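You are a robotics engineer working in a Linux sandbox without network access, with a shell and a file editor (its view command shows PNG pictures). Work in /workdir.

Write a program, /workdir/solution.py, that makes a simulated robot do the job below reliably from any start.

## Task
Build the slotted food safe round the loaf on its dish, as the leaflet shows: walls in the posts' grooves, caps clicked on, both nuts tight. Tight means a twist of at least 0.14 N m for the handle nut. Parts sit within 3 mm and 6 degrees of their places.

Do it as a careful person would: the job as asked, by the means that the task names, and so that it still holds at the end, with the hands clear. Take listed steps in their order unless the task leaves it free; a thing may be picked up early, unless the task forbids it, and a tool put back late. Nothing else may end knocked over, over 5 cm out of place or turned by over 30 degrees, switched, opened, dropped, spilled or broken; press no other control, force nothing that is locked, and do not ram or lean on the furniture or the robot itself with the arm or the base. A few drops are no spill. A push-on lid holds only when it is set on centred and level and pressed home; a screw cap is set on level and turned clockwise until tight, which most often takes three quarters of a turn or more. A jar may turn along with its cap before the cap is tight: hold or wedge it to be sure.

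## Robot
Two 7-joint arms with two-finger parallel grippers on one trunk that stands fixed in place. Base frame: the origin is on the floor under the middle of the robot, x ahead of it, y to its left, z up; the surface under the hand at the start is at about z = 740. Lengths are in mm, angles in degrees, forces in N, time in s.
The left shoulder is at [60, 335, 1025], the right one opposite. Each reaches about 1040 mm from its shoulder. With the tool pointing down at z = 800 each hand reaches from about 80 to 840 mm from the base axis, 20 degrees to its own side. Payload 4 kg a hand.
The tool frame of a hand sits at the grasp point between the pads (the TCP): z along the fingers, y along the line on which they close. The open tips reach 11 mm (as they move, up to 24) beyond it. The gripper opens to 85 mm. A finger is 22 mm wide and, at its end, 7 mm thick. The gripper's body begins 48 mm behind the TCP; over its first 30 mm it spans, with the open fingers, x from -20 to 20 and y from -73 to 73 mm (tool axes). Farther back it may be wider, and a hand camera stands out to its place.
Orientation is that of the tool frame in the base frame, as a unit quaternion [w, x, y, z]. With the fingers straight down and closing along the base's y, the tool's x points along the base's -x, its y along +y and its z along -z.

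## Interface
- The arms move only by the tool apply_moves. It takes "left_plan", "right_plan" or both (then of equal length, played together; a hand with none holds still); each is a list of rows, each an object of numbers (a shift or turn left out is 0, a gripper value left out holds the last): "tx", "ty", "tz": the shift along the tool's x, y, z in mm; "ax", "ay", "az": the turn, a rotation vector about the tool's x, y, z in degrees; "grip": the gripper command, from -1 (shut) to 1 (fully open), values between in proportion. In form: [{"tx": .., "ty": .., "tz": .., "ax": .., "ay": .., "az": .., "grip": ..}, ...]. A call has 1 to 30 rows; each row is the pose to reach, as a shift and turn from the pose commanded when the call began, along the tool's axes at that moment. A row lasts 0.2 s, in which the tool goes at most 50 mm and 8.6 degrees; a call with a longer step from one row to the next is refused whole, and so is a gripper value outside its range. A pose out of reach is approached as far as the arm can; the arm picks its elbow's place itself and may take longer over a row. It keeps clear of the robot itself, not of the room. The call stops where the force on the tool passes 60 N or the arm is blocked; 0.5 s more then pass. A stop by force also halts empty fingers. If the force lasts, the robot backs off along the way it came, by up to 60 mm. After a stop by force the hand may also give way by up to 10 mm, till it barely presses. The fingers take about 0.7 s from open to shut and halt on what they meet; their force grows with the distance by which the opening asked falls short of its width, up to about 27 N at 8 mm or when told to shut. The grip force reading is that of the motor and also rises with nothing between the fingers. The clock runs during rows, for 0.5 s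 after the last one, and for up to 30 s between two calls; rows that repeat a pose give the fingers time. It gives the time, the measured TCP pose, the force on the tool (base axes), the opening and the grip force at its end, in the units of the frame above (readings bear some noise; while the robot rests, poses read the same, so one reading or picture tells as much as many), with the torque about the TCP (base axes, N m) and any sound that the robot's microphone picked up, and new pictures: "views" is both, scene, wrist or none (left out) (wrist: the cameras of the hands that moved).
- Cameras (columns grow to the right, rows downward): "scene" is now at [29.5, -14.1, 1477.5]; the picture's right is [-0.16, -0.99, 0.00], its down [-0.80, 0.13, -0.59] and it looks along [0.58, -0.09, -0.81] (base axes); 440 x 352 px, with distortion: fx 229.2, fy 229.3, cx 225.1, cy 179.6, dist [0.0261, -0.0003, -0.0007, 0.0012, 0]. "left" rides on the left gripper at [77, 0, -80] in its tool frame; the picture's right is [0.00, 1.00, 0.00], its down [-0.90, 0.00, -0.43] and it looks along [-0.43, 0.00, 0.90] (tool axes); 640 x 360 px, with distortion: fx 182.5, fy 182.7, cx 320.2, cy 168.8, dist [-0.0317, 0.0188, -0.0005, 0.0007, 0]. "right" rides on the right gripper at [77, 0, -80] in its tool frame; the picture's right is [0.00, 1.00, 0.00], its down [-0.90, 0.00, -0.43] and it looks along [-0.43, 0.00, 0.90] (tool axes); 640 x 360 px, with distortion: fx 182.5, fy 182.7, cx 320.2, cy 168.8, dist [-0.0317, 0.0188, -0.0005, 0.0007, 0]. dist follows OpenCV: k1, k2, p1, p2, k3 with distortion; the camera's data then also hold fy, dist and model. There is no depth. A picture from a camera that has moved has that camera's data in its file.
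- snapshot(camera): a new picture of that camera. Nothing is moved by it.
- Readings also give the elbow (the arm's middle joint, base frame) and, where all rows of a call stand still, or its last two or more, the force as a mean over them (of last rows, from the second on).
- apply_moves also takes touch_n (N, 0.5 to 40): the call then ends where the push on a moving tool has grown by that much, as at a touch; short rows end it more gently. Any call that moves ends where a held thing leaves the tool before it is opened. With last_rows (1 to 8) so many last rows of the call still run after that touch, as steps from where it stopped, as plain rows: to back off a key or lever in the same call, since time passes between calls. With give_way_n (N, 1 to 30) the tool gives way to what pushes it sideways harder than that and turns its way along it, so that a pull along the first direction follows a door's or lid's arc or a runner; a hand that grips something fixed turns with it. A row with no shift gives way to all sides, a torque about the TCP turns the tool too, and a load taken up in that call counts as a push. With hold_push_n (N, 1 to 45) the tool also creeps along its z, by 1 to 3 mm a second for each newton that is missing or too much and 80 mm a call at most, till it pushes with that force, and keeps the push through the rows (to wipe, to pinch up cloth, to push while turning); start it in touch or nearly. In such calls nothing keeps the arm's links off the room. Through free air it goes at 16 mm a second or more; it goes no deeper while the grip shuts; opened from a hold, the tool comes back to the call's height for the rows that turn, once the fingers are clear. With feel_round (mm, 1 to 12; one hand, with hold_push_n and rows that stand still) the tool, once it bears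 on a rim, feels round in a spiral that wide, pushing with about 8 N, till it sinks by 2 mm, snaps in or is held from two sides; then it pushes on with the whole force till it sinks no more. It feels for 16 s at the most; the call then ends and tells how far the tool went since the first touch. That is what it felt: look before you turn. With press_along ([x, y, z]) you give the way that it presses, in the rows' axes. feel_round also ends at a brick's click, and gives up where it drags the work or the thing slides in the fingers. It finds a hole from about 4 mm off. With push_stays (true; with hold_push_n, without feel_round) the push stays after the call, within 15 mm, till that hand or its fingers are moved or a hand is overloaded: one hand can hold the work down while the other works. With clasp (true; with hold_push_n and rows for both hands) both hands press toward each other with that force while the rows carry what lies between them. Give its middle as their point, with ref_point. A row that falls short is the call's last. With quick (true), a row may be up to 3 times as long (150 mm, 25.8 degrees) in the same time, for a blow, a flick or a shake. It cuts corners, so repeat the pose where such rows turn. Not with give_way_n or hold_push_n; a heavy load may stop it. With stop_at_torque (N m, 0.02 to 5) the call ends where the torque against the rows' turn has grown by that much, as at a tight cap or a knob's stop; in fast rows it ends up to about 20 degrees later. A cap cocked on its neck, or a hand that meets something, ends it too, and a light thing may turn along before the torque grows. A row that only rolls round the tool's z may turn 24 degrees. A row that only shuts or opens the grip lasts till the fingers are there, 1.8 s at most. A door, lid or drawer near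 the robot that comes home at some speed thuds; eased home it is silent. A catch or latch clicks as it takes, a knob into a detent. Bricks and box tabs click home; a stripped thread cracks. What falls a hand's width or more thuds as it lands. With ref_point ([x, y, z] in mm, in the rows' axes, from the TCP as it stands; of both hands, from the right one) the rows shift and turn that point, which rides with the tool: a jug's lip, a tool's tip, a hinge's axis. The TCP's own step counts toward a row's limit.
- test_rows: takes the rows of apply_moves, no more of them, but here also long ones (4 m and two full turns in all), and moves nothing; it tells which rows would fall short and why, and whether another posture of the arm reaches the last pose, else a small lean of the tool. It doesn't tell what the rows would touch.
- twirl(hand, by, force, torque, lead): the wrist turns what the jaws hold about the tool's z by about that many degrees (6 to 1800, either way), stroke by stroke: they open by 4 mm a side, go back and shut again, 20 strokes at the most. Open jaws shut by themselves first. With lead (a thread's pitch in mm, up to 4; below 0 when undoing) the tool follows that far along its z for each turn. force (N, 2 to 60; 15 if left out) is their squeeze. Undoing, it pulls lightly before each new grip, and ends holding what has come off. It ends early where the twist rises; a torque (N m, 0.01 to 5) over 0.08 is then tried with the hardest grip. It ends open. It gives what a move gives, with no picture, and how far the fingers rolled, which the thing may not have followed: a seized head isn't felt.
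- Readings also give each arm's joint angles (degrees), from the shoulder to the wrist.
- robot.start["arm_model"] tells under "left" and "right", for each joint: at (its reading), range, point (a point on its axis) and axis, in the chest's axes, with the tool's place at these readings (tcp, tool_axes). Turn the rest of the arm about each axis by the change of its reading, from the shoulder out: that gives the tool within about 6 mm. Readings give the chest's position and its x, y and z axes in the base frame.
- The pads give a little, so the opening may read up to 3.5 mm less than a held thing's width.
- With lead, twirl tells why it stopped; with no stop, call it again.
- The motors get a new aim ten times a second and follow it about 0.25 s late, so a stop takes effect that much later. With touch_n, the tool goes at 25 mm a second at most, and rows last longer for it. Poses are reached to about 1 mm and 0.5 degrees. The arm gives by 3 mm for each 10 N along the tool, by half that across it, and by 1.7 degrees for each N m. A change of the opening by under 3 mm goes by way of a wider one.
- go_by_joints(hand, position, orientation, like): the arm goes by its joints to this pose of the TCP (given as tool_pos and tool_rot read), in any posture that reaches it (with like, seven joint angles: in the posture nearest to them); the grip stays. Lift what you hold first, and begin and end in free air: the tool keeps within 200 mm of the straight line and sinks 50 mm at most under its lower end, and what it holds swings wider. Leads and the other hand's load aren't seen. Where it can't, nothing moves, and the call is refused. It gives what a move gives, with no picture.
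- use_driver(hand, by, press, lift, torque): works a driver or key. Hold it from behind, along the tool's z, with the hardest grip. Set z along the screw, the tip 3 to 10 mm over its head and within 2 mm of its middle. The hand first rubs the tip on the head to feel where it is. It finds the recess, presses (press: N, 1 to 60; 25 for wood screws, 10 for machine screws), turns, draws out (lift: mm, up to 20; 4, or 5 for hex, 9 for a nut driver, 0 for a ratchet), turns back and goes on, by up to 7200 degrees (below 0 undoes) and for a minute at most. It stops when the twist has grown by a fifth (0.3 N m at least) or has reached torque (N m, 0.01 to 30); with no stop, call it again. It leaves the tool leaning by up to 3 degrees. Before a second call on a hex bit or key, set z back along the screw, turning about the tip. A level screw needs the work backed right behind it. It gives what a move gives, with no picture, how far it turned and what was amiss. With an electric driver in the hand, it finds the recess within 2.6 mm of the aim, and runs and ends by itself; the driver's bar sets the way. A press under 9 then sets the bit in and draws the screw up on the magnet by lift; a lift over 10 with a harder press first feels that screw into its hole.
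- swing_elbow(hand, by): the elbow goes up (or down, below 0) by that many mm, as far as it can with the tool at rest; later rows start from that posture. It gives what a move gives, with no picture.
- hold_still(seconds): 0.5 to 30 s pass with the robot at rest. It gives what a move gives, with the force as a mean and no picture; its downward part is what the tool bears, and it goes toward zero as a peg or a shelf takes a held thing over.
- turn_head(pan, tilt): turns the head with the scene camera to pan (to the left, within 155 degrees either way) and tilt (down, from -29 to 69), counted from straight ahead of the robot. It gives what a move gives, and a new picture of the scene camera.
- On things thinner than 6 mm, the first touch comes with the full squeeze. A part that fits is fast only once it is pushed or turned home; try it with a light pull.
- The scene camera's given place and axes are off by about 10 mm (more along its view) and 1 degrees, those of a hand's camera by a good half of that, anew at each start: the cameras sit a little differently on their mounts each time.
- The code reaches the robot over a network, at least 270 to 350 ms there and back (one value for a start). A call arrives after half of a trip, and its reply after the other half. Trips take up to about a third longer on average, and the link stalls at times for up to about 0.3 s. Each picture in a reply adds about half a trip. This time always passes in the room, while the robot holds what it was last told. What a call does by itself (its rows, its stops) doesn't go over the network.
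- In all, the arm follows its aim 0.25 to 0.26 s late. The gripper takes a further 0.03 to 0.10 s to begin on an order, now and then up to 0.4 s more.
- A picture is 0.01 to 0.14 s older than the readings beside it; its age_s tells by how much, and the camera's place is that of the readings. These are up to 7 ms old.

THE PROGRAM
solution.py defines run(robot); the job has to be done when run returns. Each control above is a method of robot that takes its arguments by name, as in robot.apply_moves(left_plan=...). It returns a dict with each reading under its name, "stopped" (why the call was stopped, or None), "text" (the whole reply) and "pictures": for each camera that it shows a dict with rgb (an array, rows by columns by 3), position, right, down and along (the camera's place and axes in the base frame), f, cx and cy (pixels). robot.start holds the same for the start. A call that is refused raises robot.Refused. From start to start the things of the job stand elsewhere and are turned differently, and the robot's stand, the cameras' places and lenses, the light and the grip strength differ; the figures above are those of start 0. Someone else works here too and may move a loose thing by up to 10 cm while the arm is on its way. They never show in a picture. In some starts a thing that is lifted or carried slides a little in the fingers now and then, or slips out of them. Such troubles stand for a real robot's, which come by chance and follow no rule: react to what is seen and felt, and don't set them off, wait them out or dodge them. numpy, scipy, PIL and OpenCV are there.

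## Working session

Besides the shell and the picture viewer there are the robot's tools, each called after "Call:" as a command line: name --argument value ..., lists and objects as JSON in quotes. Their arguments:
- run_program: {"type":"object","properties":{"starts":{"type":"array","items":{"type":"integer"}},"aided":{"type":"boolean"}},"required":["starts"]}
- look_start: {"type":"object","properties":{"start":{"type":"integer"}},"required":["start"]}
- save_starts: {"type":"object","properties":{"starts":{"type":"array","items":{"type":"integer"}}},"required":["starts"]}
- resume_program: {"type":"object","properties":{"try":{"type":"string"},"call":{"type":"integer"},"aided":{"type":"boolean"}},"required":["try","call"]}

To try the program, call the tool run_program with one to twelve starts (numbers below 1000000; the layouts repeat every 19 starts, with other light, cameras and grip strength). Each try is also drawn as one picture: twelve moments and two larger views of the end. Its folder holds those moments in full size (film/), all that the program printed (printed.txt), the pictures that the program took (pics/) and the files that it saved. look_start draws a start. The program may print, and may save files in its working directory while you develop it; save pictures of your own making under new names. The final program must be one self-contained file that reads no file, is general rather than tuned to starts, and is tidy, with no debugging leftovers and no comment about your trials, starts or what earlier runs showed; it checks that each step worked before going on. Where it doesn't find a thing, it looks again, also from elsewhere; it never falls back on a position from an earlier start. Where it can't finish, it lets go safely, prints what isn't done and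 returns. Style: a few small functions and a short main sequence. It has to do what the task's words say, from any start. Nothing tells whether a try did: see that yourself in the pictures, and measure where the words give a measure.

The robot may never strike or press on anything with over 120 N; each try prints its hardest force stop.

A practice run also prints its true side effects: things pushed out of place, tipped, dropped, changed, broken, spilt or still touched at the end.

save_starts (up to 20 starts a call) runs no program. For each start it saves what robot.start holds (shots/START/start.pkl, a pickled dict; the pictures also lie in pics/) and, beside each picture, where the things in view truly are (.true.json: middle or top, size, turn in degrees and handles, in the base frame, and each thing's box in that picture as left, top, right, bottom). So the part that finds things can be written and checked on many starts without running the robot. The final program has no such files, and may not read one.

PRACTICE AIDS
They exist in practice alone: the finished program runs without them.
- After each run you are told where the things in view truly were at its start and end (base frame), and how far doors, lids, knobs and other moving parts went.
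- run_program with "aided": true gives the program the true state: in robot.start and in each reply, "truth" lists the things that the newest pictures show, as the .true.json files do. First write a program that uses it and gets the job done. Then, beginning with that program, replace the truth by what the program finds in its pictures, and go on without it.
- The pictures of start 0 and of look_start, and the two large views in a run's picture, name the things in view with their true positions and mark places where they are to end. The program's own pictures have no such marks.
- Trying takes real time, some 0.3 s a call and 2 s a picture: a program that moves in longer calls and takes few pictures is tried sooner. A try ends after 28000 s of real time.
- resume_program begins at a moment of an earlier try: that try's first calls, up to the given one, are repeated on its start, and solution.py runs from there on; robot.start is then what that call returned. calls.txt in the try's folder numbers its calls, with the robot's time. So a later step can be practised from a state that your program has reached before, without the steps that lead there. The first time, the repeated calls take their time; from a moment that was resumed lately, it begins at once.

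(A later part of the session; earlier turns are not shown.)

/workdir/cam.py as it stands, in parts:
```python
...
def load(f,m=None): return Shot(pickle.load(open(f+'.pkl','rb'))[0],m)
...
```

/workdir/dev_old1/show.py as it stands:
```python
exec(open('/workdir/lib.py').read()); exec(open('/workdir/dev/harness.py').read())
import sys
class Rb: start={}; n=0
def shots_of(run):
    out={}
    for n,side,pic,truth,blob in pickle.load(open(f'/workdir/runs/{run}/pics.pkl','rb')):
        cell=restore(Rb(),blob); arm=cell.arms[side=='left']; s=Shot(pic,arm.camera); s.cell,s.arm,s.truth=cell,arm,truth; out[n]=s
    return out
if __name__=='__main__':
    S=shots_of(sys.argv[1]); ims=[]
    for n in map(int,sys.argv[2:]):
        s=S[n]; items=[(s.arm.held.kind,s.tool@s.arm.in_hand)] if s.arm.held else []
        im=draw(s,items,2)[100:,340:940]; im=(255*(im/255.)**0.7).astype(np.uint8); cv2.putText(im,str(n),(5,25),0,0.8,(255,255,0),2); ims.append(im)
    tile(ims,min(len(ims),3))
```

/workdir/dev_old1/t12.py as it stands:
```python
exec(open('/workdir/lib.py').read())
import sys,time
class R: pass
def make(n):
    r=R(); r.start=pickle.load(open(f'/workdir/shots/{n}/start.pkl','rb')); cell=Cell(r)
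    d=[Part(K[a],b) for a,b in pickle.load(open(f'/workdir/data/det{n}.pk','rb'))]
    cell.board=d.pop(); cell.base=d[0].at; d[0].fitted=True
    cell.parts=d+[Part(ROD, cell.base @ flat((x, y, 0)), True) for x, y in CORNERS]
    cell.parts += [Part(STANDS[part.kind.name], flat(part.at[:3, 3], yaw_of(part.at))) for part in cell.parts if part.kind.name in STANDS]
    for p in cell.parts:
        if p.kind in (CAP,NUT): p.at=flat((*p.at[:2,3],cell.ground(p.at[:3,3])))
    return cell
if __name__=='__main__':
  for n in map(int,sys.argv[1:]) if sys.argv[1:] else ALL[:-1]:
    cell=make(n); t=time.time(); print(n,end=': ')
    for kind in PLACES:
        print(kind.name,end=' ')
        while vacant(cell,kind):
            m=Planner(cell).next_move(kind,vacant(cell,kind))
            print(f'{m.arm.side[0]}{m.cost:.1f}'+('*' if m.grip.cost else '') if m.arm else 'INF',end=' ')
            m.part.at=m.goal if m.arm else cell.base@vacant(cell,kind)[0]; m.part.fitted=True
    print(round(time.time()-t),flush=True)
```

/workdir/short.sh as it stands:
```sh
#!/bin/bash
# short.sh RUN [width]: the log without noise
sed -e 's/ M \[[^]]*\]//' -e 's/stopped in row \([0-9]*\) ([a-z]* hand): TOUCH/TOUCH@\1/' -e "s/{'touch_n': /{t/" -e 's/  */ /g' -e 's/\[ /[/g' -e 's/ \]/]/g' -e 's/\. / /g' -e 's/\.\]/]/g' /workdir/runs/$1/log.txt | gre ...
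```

```bash
cd /workdir; grep -n "left the tool\|slipped\|slid in" runs/*/log.txt runs/*/printed.txt 2>/dev/null | cut -c1-330; grep -c "^TAKE" runs/*/log.txt | grep -v ":0"; cat dev/t12.py; cat lib.py
```

```text
runs/013_start10/log.txt:100:#254 t540 apply l 23  [571.6  41.  923.5] F [-1.5 -1.2 -1.9] M [ 0.2  -0.12  0.03] op 0.00 31.60 stopped in row 20 (left hand): the held thing left the tool; the commanded pose is now the measured one heard=thud
runs/013_start10/log.txt:113:<run_path>.Trouble: the left hand did not get through: stopped in row 20 (left hand): the held thing left the tool; the commanded pose is now the measured one
runs/019_start120/log.txt:104:#189 t470 apply r 17  [513.2  96.8 968.8] F [ 2.6 -3.1 -0.8] M [0.37 0.3  0.07] op 0.00 19.00 stopped in row 10 (right hand): the held thing left the tool; the commanded pose is now the measured one heard=thud e [-1.  -1.1 -6.8] 0.7
runs/019_start120/log.txt:105:!! TROUBLE in put the wall slipped out of the fingers
runs/022_start120/log.txt:82:#279 t690 apply l 30  [605.5 330.3 824.9] F [-0.1  2.2 -0.3] M [-0.19 -0.01 -0.05] op 0.00 18.00 stopped in row 18 (left hand): the held thing left the tool; the commanded pose is now the measured one e [0. 0. 0.] 0.0
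runs/022_start120/log.txt:83:!! TROUBLE in set_down the nut slipped out of the fingers
runs/013_start10/printed.txt:1:EXC Trouble('the left hand did not get through: stopped in row 20 (left hand): the held thing left the tool; the commanded pose is now the measured one')
runs/019_start120/printed.txt:2:Trouble: the wall slipped out of the fingers
runs/022_start120/printed.txt:1:Trouble: the nut slipped out of the fingers
runs/016_start120/log.txt:11
runs/018_start120/log.txt:1
runs/019_start120/log.txt:6
runs/020_start120/log.txt:7
runs/021_start120/log.txt:6
runs/022_start120/log.txt:4
runs/023_start120/log.txt:4
runs/024_start120/log.txt:4
exec(open('/workdir/lib.py').read())
import sys,time
class R: pass
TUMB={2:[(CAP,(730.4,279.7,748),(0,0,-1)),(NUT,(310.1,-156.2,746),UP)],3:[(NUT,(258.5,217.5,746),UP)],4:[(NUT,(211.5,175,750.7),(-.54,-.04,.84))],5:[(NUT,(260,-77.3,750.3),(1,.05,0))],
 6:[(CAP,(477.5,402.4,748),(0,0,-1)),(NUT,(610,385,750.2),(.04,1,0))],18:[(NUT,(214.4,-88.4,751.1),(-.62,0,.78))],9:[(NUT,(209.5,-104.2,746),UP)]}
def make(n):
    r=R(); r.start=pickle.load(open(f'/workdir/shots/{n}/start.pkl','rb')); cell=Cell(r)
    d=[Part(K[a],b) for a,b in pickle.load(open(f'/workdir/data/det{n}.pk','rb'))]
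    cell.board=d.pop(); cell.base=d[0].at; d[0].fitted=True
    cell.parts=d+[Part(ROD, cell.base @ flat((x, y, 0)), True) for x, y in CORNERS]
    cell.parts += [Part(STANDS[part.kind.name], flat(part.at[:3, 3], yaw_of(part.at))) for part in cell.parts if part.kind.name in STANDS]
    for p in cell.parts:
        if p.kind in KIT: p.at=cell.guess(p.kind,p.at)
    return cell
def tumble(cell,n):
    for k,mid,ax in TUMB.get(n,[]):
        p=min(cell.loose(k),key=lambda p:gap(p.at,flat(mid))); ax=np.array(ax,float)
        p.at=cell.settled(k,flat(mid,np.degrees(np.arctan2(ax[1],ax[0])))@pose(turn=(0,between(ax,UP),0))@pose(-UP*k.size[2]/2))
if __name__=='__main__':
  for n in map(int,sys.argv[1:]) if sys.argv[1:] else ALL[:-1]:
    cell=make(n); tumble(cell,n); t=time.time(); print(n,end=': ')
    for kind in PLACES:
        print(kind.name,end=' '); k=0
        while vacant(cell,kind):
            m=Planner(cell).next_move(kind,vacant(cell,kind)); m=Planner(cell).way(m.part,m.place); k+=1
            print(f'{m.arm.side[0]}{m.cost:.1f}'+('*' if m.grip.cost else '')+(f'[>{tilt_of(m.goal):.0f} lean {180-tilt_of(m.start@m.grip.tool):.0f},{180-tilt_of(m.goal@m.grip.tool):.0f}]' if m.place is None else '') if m.arm else 'INF',end=' ')
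            if m.arm and m.place is None and k<8:
                g=m.goal; m.part.at=flat((*g[:2,3],BOARD),yaw_of(g)) if tilt_of(g)<30 else kind.resting(turned(g,g[:3,1]*(90-tilt_of(g))*np.sign(np.cross(UP,g[:3,2])@g[:3,1]),g[:3,3]),BOARD); continue
            m.part.at=m.goal if m.arm and k<8 else cell.base@vacant(cell,kind)[0]; m.part.fitted=True
    print(round(time.time()-t),flush=True)
import pickle,glob
exec(''.join(open(f).read() for f in sorted(glob.glob('/workdir/dev/[a-h]_*.py'))))
np.set_printoptions(precision=2, suppress=True, linewidth=160)
def load(f,cam):
    pic,st,tr=pickle.load(open(f+'.pkl','rb')); s=Shot(pic,cam); h='right' if f.split('/')[-1][0]=='r' else 'left'
    s.opening=st[h+'_opening']
    return s
def vec(T): return np.r_[T[:3,3],turn_of(T)]
def draw(shot,items,scale=3,box=None,pad=25):
    im=cv2.resize(shot.rgb.astype(np.uint8)[...,::-1],None,fx=scale,fy=scale,interpolation=cv2.INTER_CUBIC); U=[]
    for kind,T in items:
        for c in list(kind.pieces)+list(kind.holes):
            for u in outline(shot,c,T)[1]:
                U.append(u); cv2.circle(im,tuple(np.round((u+.5)*scale-.5).astype(int)),1,(255,0,255),-1)
    if box=='auto' and U:
        U=np.array(U); lo=np.maximum(U.min(0)-pad,0).astype(int)*scale; hi=(U.max(0)+pad).astype(int)*scale
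        im=im[lo[1]:hi[1],lo[0]:hi[0]]
    return np.ascontiguousarray(im[::-1,::-1])
def tile(ims,cols,fn='/workdir/v/a.png',size=None):
    if size: ims=[cv2.resize(i,None,fx=min(size[0]/i.shape[1],size[1]/i.shape[0]),fy=min(size[0]/i.shape[1],size[1]/i.shape[0]),interpolation=cv2.INTER_AREA) for i in ims]
    h=max(i.shape[0] for i in ims); w=max(i.shape[1] for i in ims)
    ims=[cv2.copyMakeBorder(i,0,h-i.shape[0],0,w-i.shape[1],0) for i in ims]
    while len(ims)%cols: ims.append(np.zeros_like(ims[0]))
    cv2.imwrite(fn,np.vstack([np.hstack(ims[i:i+cols]) for i in range(0,len(ims),cols)]))
def survey(n):
    c,pics=pickle.load(open(f'/workdir/data/{n}.pkl','rb'))
    cams={'left':Camera(),'right':Camera()}
    return c,{s:[Shot(p,cams[s]) for h,p,st in pics if h==s] for s in cams},cams
def bgr(s): return np.ascontiguousarray(s.rgb.astype(np.uint8)[::-1,::-1,::-1])
def calibrated(n):
    c,S,cams=survey(n); cal=pickle.load(open('/workdir/data/cal.pk','rb'))
    for h in cams: T,cams[h].mount,cams[h].cast=cal[n,h]
    return T,S['right']+S['left']
import os
ALL=sorted(int(f[:-4]) for f in os.listdir('/workdir/data') if f[:-4].isdigit())
K={k.name:k for k in [BASE,LEAFLET,PLANK,*KIT]}
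def dets(n,name): return [(K[a],b) for a,b in pickle.load(open(f'/workdir/data/det{n}.pk','rb')) if a==name]
def crop(s,p,r,size):
    u=s.project(np.array([p],float))[0]; k=size/(2*r*182/norm(s.place[:3,3]-p))
    M=np.array([[-k,0,size/2+k*u[0]],[0,-k,size/2+k*u[1]]]); return cv2.warpAffine(np.ascontiguousarray(s.rgb.astype(np.uint8)[...,::-1]),M,(size,size),flags=cv2.INTER_CUBIC)
```

```bash
cd /workdir; ./short.sh 019_start120 220 | sed -n 70,110p; cat runs/019_start120/printed.txt; ls runs/019_start120 runs/019_start120/film; echo; ./short.sh 013_start10 200 | sed -n 70,85p; grep -c . runs/013_start10/calls.txt
```

```text
 fit base share 0.73 115 shift [-0.1 0.3 0] turn [0 0 0] at [572.5 -71.4 750] yaw 89.63
 fit base share 0.88 104 shift [0.2 17 0] turn [0 0 -0] at [572.8 -54.7 750] yaw 89.56
 fit wall share 0.04 80 shift [-0 0.3 0.5] turn [-0.1 -0 1.5] at [572.2 -129.5 762.5] yaw -178.99
!! TROUBLE in put the wall is not in its place
LET_GO
#175 t430 apply l 5 [567.1 -147.9 944.3] F [-0.3 -0.1 -0.3] op 22.00 0.00 e [-1.6 -1.6 0.8] 0.2
#176 t436 apply l 24 [330 599.3 1030] F [-0.2 0.1 0.3] op 22.00 0.10 e [-0 -1.2 0.1] 0.1
#177 t442 apply r 19 [571.8 -55.9 1005.7] F [0.2 0.2 -0.4] op 85.30 0.10 e [-0.4 -1.3 -4.3] 0.3
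#179 t446 apply r 15 [569.5 -55.5 1005.9] F [1.1 0.2 -0.9] op 85.30 0.10 e [-2.8 -0.9 -4.1] 0.2
#181 t453 apply r 25 [570.9 -55.5 1005] F [0 0.6 0.5] op 85.30 0.10 e [-1.4 -0.9 -5] 0.3
 fit base share 0.73 337 shift [0.5 -0.9 0] turn [0 0 -0] at [573.2 -55.6 750] yaw 89.55
 fit base share 0.73 338 shift [0.5 -1 0] turn [0 0 -0] at [573.3 -55.8 750] yaw 89.53
SIGHT wall right 0.38 [371.2 269.8 750]
#183 t458 apply r 16 [365.3 265.4 875.1] F [1 -0.8 -1] op 15.50 0.00 e [-4.4 -2.7 -3.9] 0.3
 fit wall share 1.00 110 shift [-3.7 0 -0] turn [0 3.4 -0.1] at [367.5 269.8 750] yaw 89.89
 VS wall [0.5 -0.2 0 -0.1 2.7 3] base None
TAKE wall right 0.30 grip 0.20 [367.5 269.8 750.1] tilt 2.70 lean 10.36 -> [-0 -75 12 0 0 180] lean 10.00
#185 t461 apply r 6 [367.9 264.7 874.8] F [-0.2 0.4 0.5] op 15.50 0.10 e [-3.1 -3.4 -4.1] 0.5
#186 t464 apply r 10 {t6} [368.3 265.4 828.6] F [0.2 -0.6 -0.4] op 15.50 0.00 e [-2.7 -2.7 -5.3] 0.5
#187 t466 apply r 1 [368.7 265.4 828.7] F [1.5 -0.4 -0.1] op 3.30 17.90 e [-2.3 -2.7 -5.2] 0.6
#188 t467 apply r 3 [369.5 266.7 868.3] F [0.9 0.6 -0.5] op 2.60 17.80 e [-1.5 -1.4 -5.6] 0.3
#189 t470 apply r 17 [513.2 96.8 968.8] F [2.6 -3.1 -0.8] op 0.00 19.00 stopped in row 10 (right hand): the held thing left the tool; the commanded pose is now the measured one heard=thud e [-1 -1.1 -6.8] 0.7
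!! TROUBLE in put the wall slipped out of the fingers
LET_GO
#190 t472 apply r 5 [509.1 101.2 1018.9] F [-0.5 -0.8 0.6] op 19.60 0.00 e [0 0 0] 0.0
#191 t473 go_by r [509.3 101.1 1018.2] F [0.4 0.4 -1] op 19.60 0.10 
#192 t476 apply r 9 [573.4 -57.2 1011] F [0.2 0.3 0.5] op 84.80 0.10 e [0.7 -1.8 1.1] 0.1
#194 t481 apply r 15 [572.8 -55.5 1010.2] F [0.9 -0.1 1.4] op 84.80 0.20 e [0 -0 0.3] 0.2
#196 t488 apply r 25 [572.6 -55.6 1009.4] F [0.4 0 -0.3] op 84.80 0.00 e [-0.1 -0.1 -0.5] 0.3
 fit base share 0.73 342 shift [-0.1 0.1 0] turn [0 0 0] at [573.1 -55.6 750] yaw 89.59
 fit base share 0.74 341 shift [-0.2 0.1 0] turn [0 0 0.1] at [573.1 -55.5 750] yaw 89.60
#198 t493 apply r 18 [330.1 -595.8 1029] F [0 0.7 1.3] op 84.80 0.10 e [0.6 4 -0.9] 0.1
#199 t498 apply l 19 [515 93.1 970.1] F [-0.5 0.1 0.3] op 85.40 0.00 e [1.3 -4 1.3] 0.1
#201 t503 apply l 17 [515.5 96 970.1] F [0.1 -1 0.4] op 85.40 0.00 e [1.8 -1.1 1.3] 0.2
#203 t511 apply l 30 [514.5 96.3 969.7] F [-1 0.4 0.1] op 85.40 0.20 e [0.8 -0.8 0.9] 0.3
#204 t512 apply l 2 [514.7 96.4 969.7] F [-0.4 0.3 -0.6] op 85.40 0.00 e [1 -0.7 0.9] 0.2
 fit wall share 0.07 210 shift [-4.3 0.5 0] turn [0 -4 -2.8] at [389.4 -98.9 750] yaw 87.70
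 fit wall share 0.07 379 shift [-1 -2.9 0] turn [0 -2 -0.4] at [392.7 53.6 750] yaw 90.08
 fit wall share 0.01 283 shift [-3 -5 0] turn [0 -4 0.3] at [390.7 273.6 750] yaw 90.79
#206 t518 apply l 18 [332 598 1031.7] F [-1 -0.4 -0.7] op 85.40 0.10 e [2 -2.4 1.8] 0.2
#207 t522 apply r 13 [439.2 -423 1050.4] F [-0.1 -0.2 0.1] op 84.80 0.00 e [-0.1 0.9 0.5] 0.2
Trouble: the wall is not in its place
Trouble: the wall slipped out of the fingers
Trouble: a wall is nowhere to be seen
Trouble: the wall does not go in
Trouble: the wall does not go in
Not done: wall, roof, cap, handle, nut (the wall does not go in)
runs/019_start120:
calls.txt
ck.pkl
film
film.png
log.txt
pics
pics.pkl
printed.txt
solution.py

runs/019_start120/film:
00_321s.png
01_359s.png
02_380s.png
03_426s.png
04_477s.png
05_533s.png
06_562s.png
07_628s.png
08_700s.png
09_778s.png
10_820s.png
11_903s.png

#240 t509 apply r 8 {t12} [598.6 -148.3 872.7] F [-0.6 -0.7 1.1] op 16.60 38.40 TOUCH@5
PRESS 12 [0.28 -0.38 -4.46] .0, 1.0]] | head pan, tilt: [-4.5, 66.7] | stopped in row 5 (right hand): the force on the tool changed by as much as was asked; the commanded pose now lies on the row's li
#241 t511 apply r 8 {t20} [598.6 -148.2 872.7] F [0.4 -1.1 2.2] op 16.60 38.40 TOUCH@8
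PRESS 20 [0.28 -0.28 -4.46] .0, 1.0]] | head pan, tilt: [-4.5, 66.7] | stopped in row 8 (right hand): the force on the tool changed by as much as was asked; the commanded pose now lies on the row's li
#242 t514 apply r 8 {t30} [598.5 -148.3 872.3] F [-7.4 -4.5 26.1] op 16.60 38.70 
PRESS 30 [0.18 -0.38 -4.86] | right joints allow a turn about the tool's z of: [320.0, -90.0] | chest position: [-0.8, 0.1, 1024.9] | chest axes: [[1.0, 0.0, 0.0007], [0.0, 1.0, 0.0], [-0.0007, 0.0, 1
#243 t516 apply r 8 {t40} [599 -147.6 871.8] F [-13.8 -8.3 51.3] op 16.60 38.50 
PRESS 40 [0.68 0.32 -5.36] oints allow a turn about the tool's z of: [320.0, -90.0] | chest position: [-1.4, -0.2, 1024.8] | chest axes: [[1.0, 0.0, 0.0014], [0.0, 1.0, -0.0001], [-0.0014, 0.0001, 1.0
#244 t518 apply r 1 [599.8 -148.6 872.1] F [-0.8 0.4 -0.5] op 29.60 0.00 
#245 t520 apply r 3 [600.2 -147.2 886.1] F [0.2 0.8 -0.4] op 30.10 0.10 
 fit cap share 0.02 shift [0.3 -2.29 0.07] turn [0 0 0] at [595.44 -147.27 851.07] yaw 74.98
== CK 246 cap wall 204 cpu 4
MOVE cap left 5.36 [404.41 383.73 740 0 0 0] -> [-75 75 101 0 0 180] lean 12.00
#247 t526 apply r 20 [327.8 -600.8 1030.2] F [-1 0.3 0.1] op 30.10 0.10 
#248 t529 apply l 14 [404.9 387.3 813] F [0.6 0 0.2] op 30.00 0.00 
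 fit cap share 0.87 shift [-0.27 -1.85 0.02] turn [0 0 0] at [404.15 381.88 740.02] yaw 0.00
254
```

View /workdir/runs/019_start120/film.png

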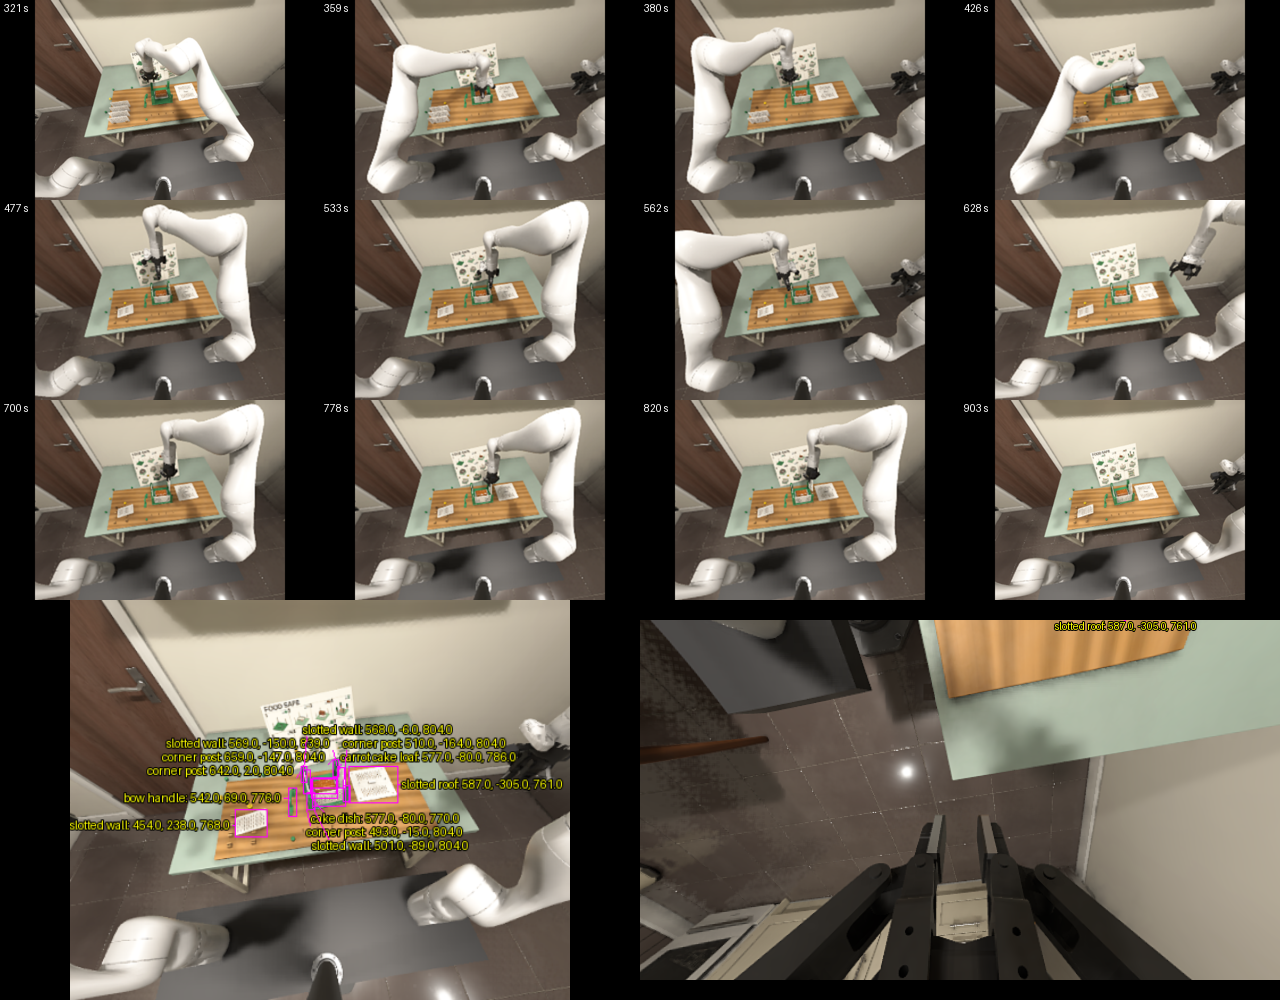

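```bash
cd /workdir; python3 - <<'E'
import pickle
for run in ('019_start120',):
    P=pickle.load(open(f'runs/{run}/pics.pkl','rb'))
    for n,side,pic,truth,blob in P:
        if n in (193,195,200,202,205): print(n,side,[(t['name'],t['centre'],t['yaw'],t['tilt']) for t in truth if 'wall' in t['name'] and 'rack' not in t['name']])
print(P[-1][3][0])
E
python3 dev/show.py 019_start120 200 202 205; ls start0 start0/pics
```

```text
193 right [('slotted wall', [454.0, 237.0, 769.0], -87.0, 91), ('slotted wall', [572.0, -146.0, 804.0], 180.0, 0), ('slotted wall', [573.0, 4.0, 804.0], 0.0, 0), ('slotted wall', [498.0, -71.0, 804.0], -90.0, 0)]
195 right [('slotted wall', [454.0, 237.0, 769.0], -87.0, 91), ('slotted wall', [572.0, -146.0, 804.0], 180.0, 0), ('slotted wall', [573.0, 4.0, 804.0], 0.0, 0), ('slotted wall', [498.0, -71.0, 804.0], -90.0, 0)]
200 left [('slotted wall', [454.0, 237.0, 769.0], -87.0, 91), ('slotted wall', [572.0, -146.0, 804.0], 180.0, 0), ('slotted wall', [573.0, 4.0, 804.0], 0.0, 0), ('slotted wall', [498.0, -71.0, 804.0], -90.0, 0)]
202 left [('slotted wall', [454.0, 237.0, 769.0], -87.0, 91), ('slotted wall', [572.0, -146.0, 804.0], 180.0, 0), ('slotted wall', [573.0, 4.0, 804.0], 0.0, 0), ('slotted wall', [498.0, -71.0, 804.0], -90.0, 0)]
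205 left [('slotted wall', [454.0, 237.0, 769.0], -87.0, 91), ('slotted wall', [572.0, -146.0, 804.0], 180.0, 0), ('slotted wall', [573.0, 4.0, 804.0], 0.0, 0), ('slotted wall', [498.0, -71.0, 804.0], -90.0, 0)]
{'name': 'cake dish', 'centre': [570.0, -78.0, 770.0], 'size': [116.0, 84.0, 16.0], 'yaw': -87.0, 'tilt': 0, 'foot_top_z': [762.0, 778.0]}
start0:
pics

start0/pics:
000_left.json
000_left.png
000_right.json
000_right.png
000_scene.json
000_scene.png
```

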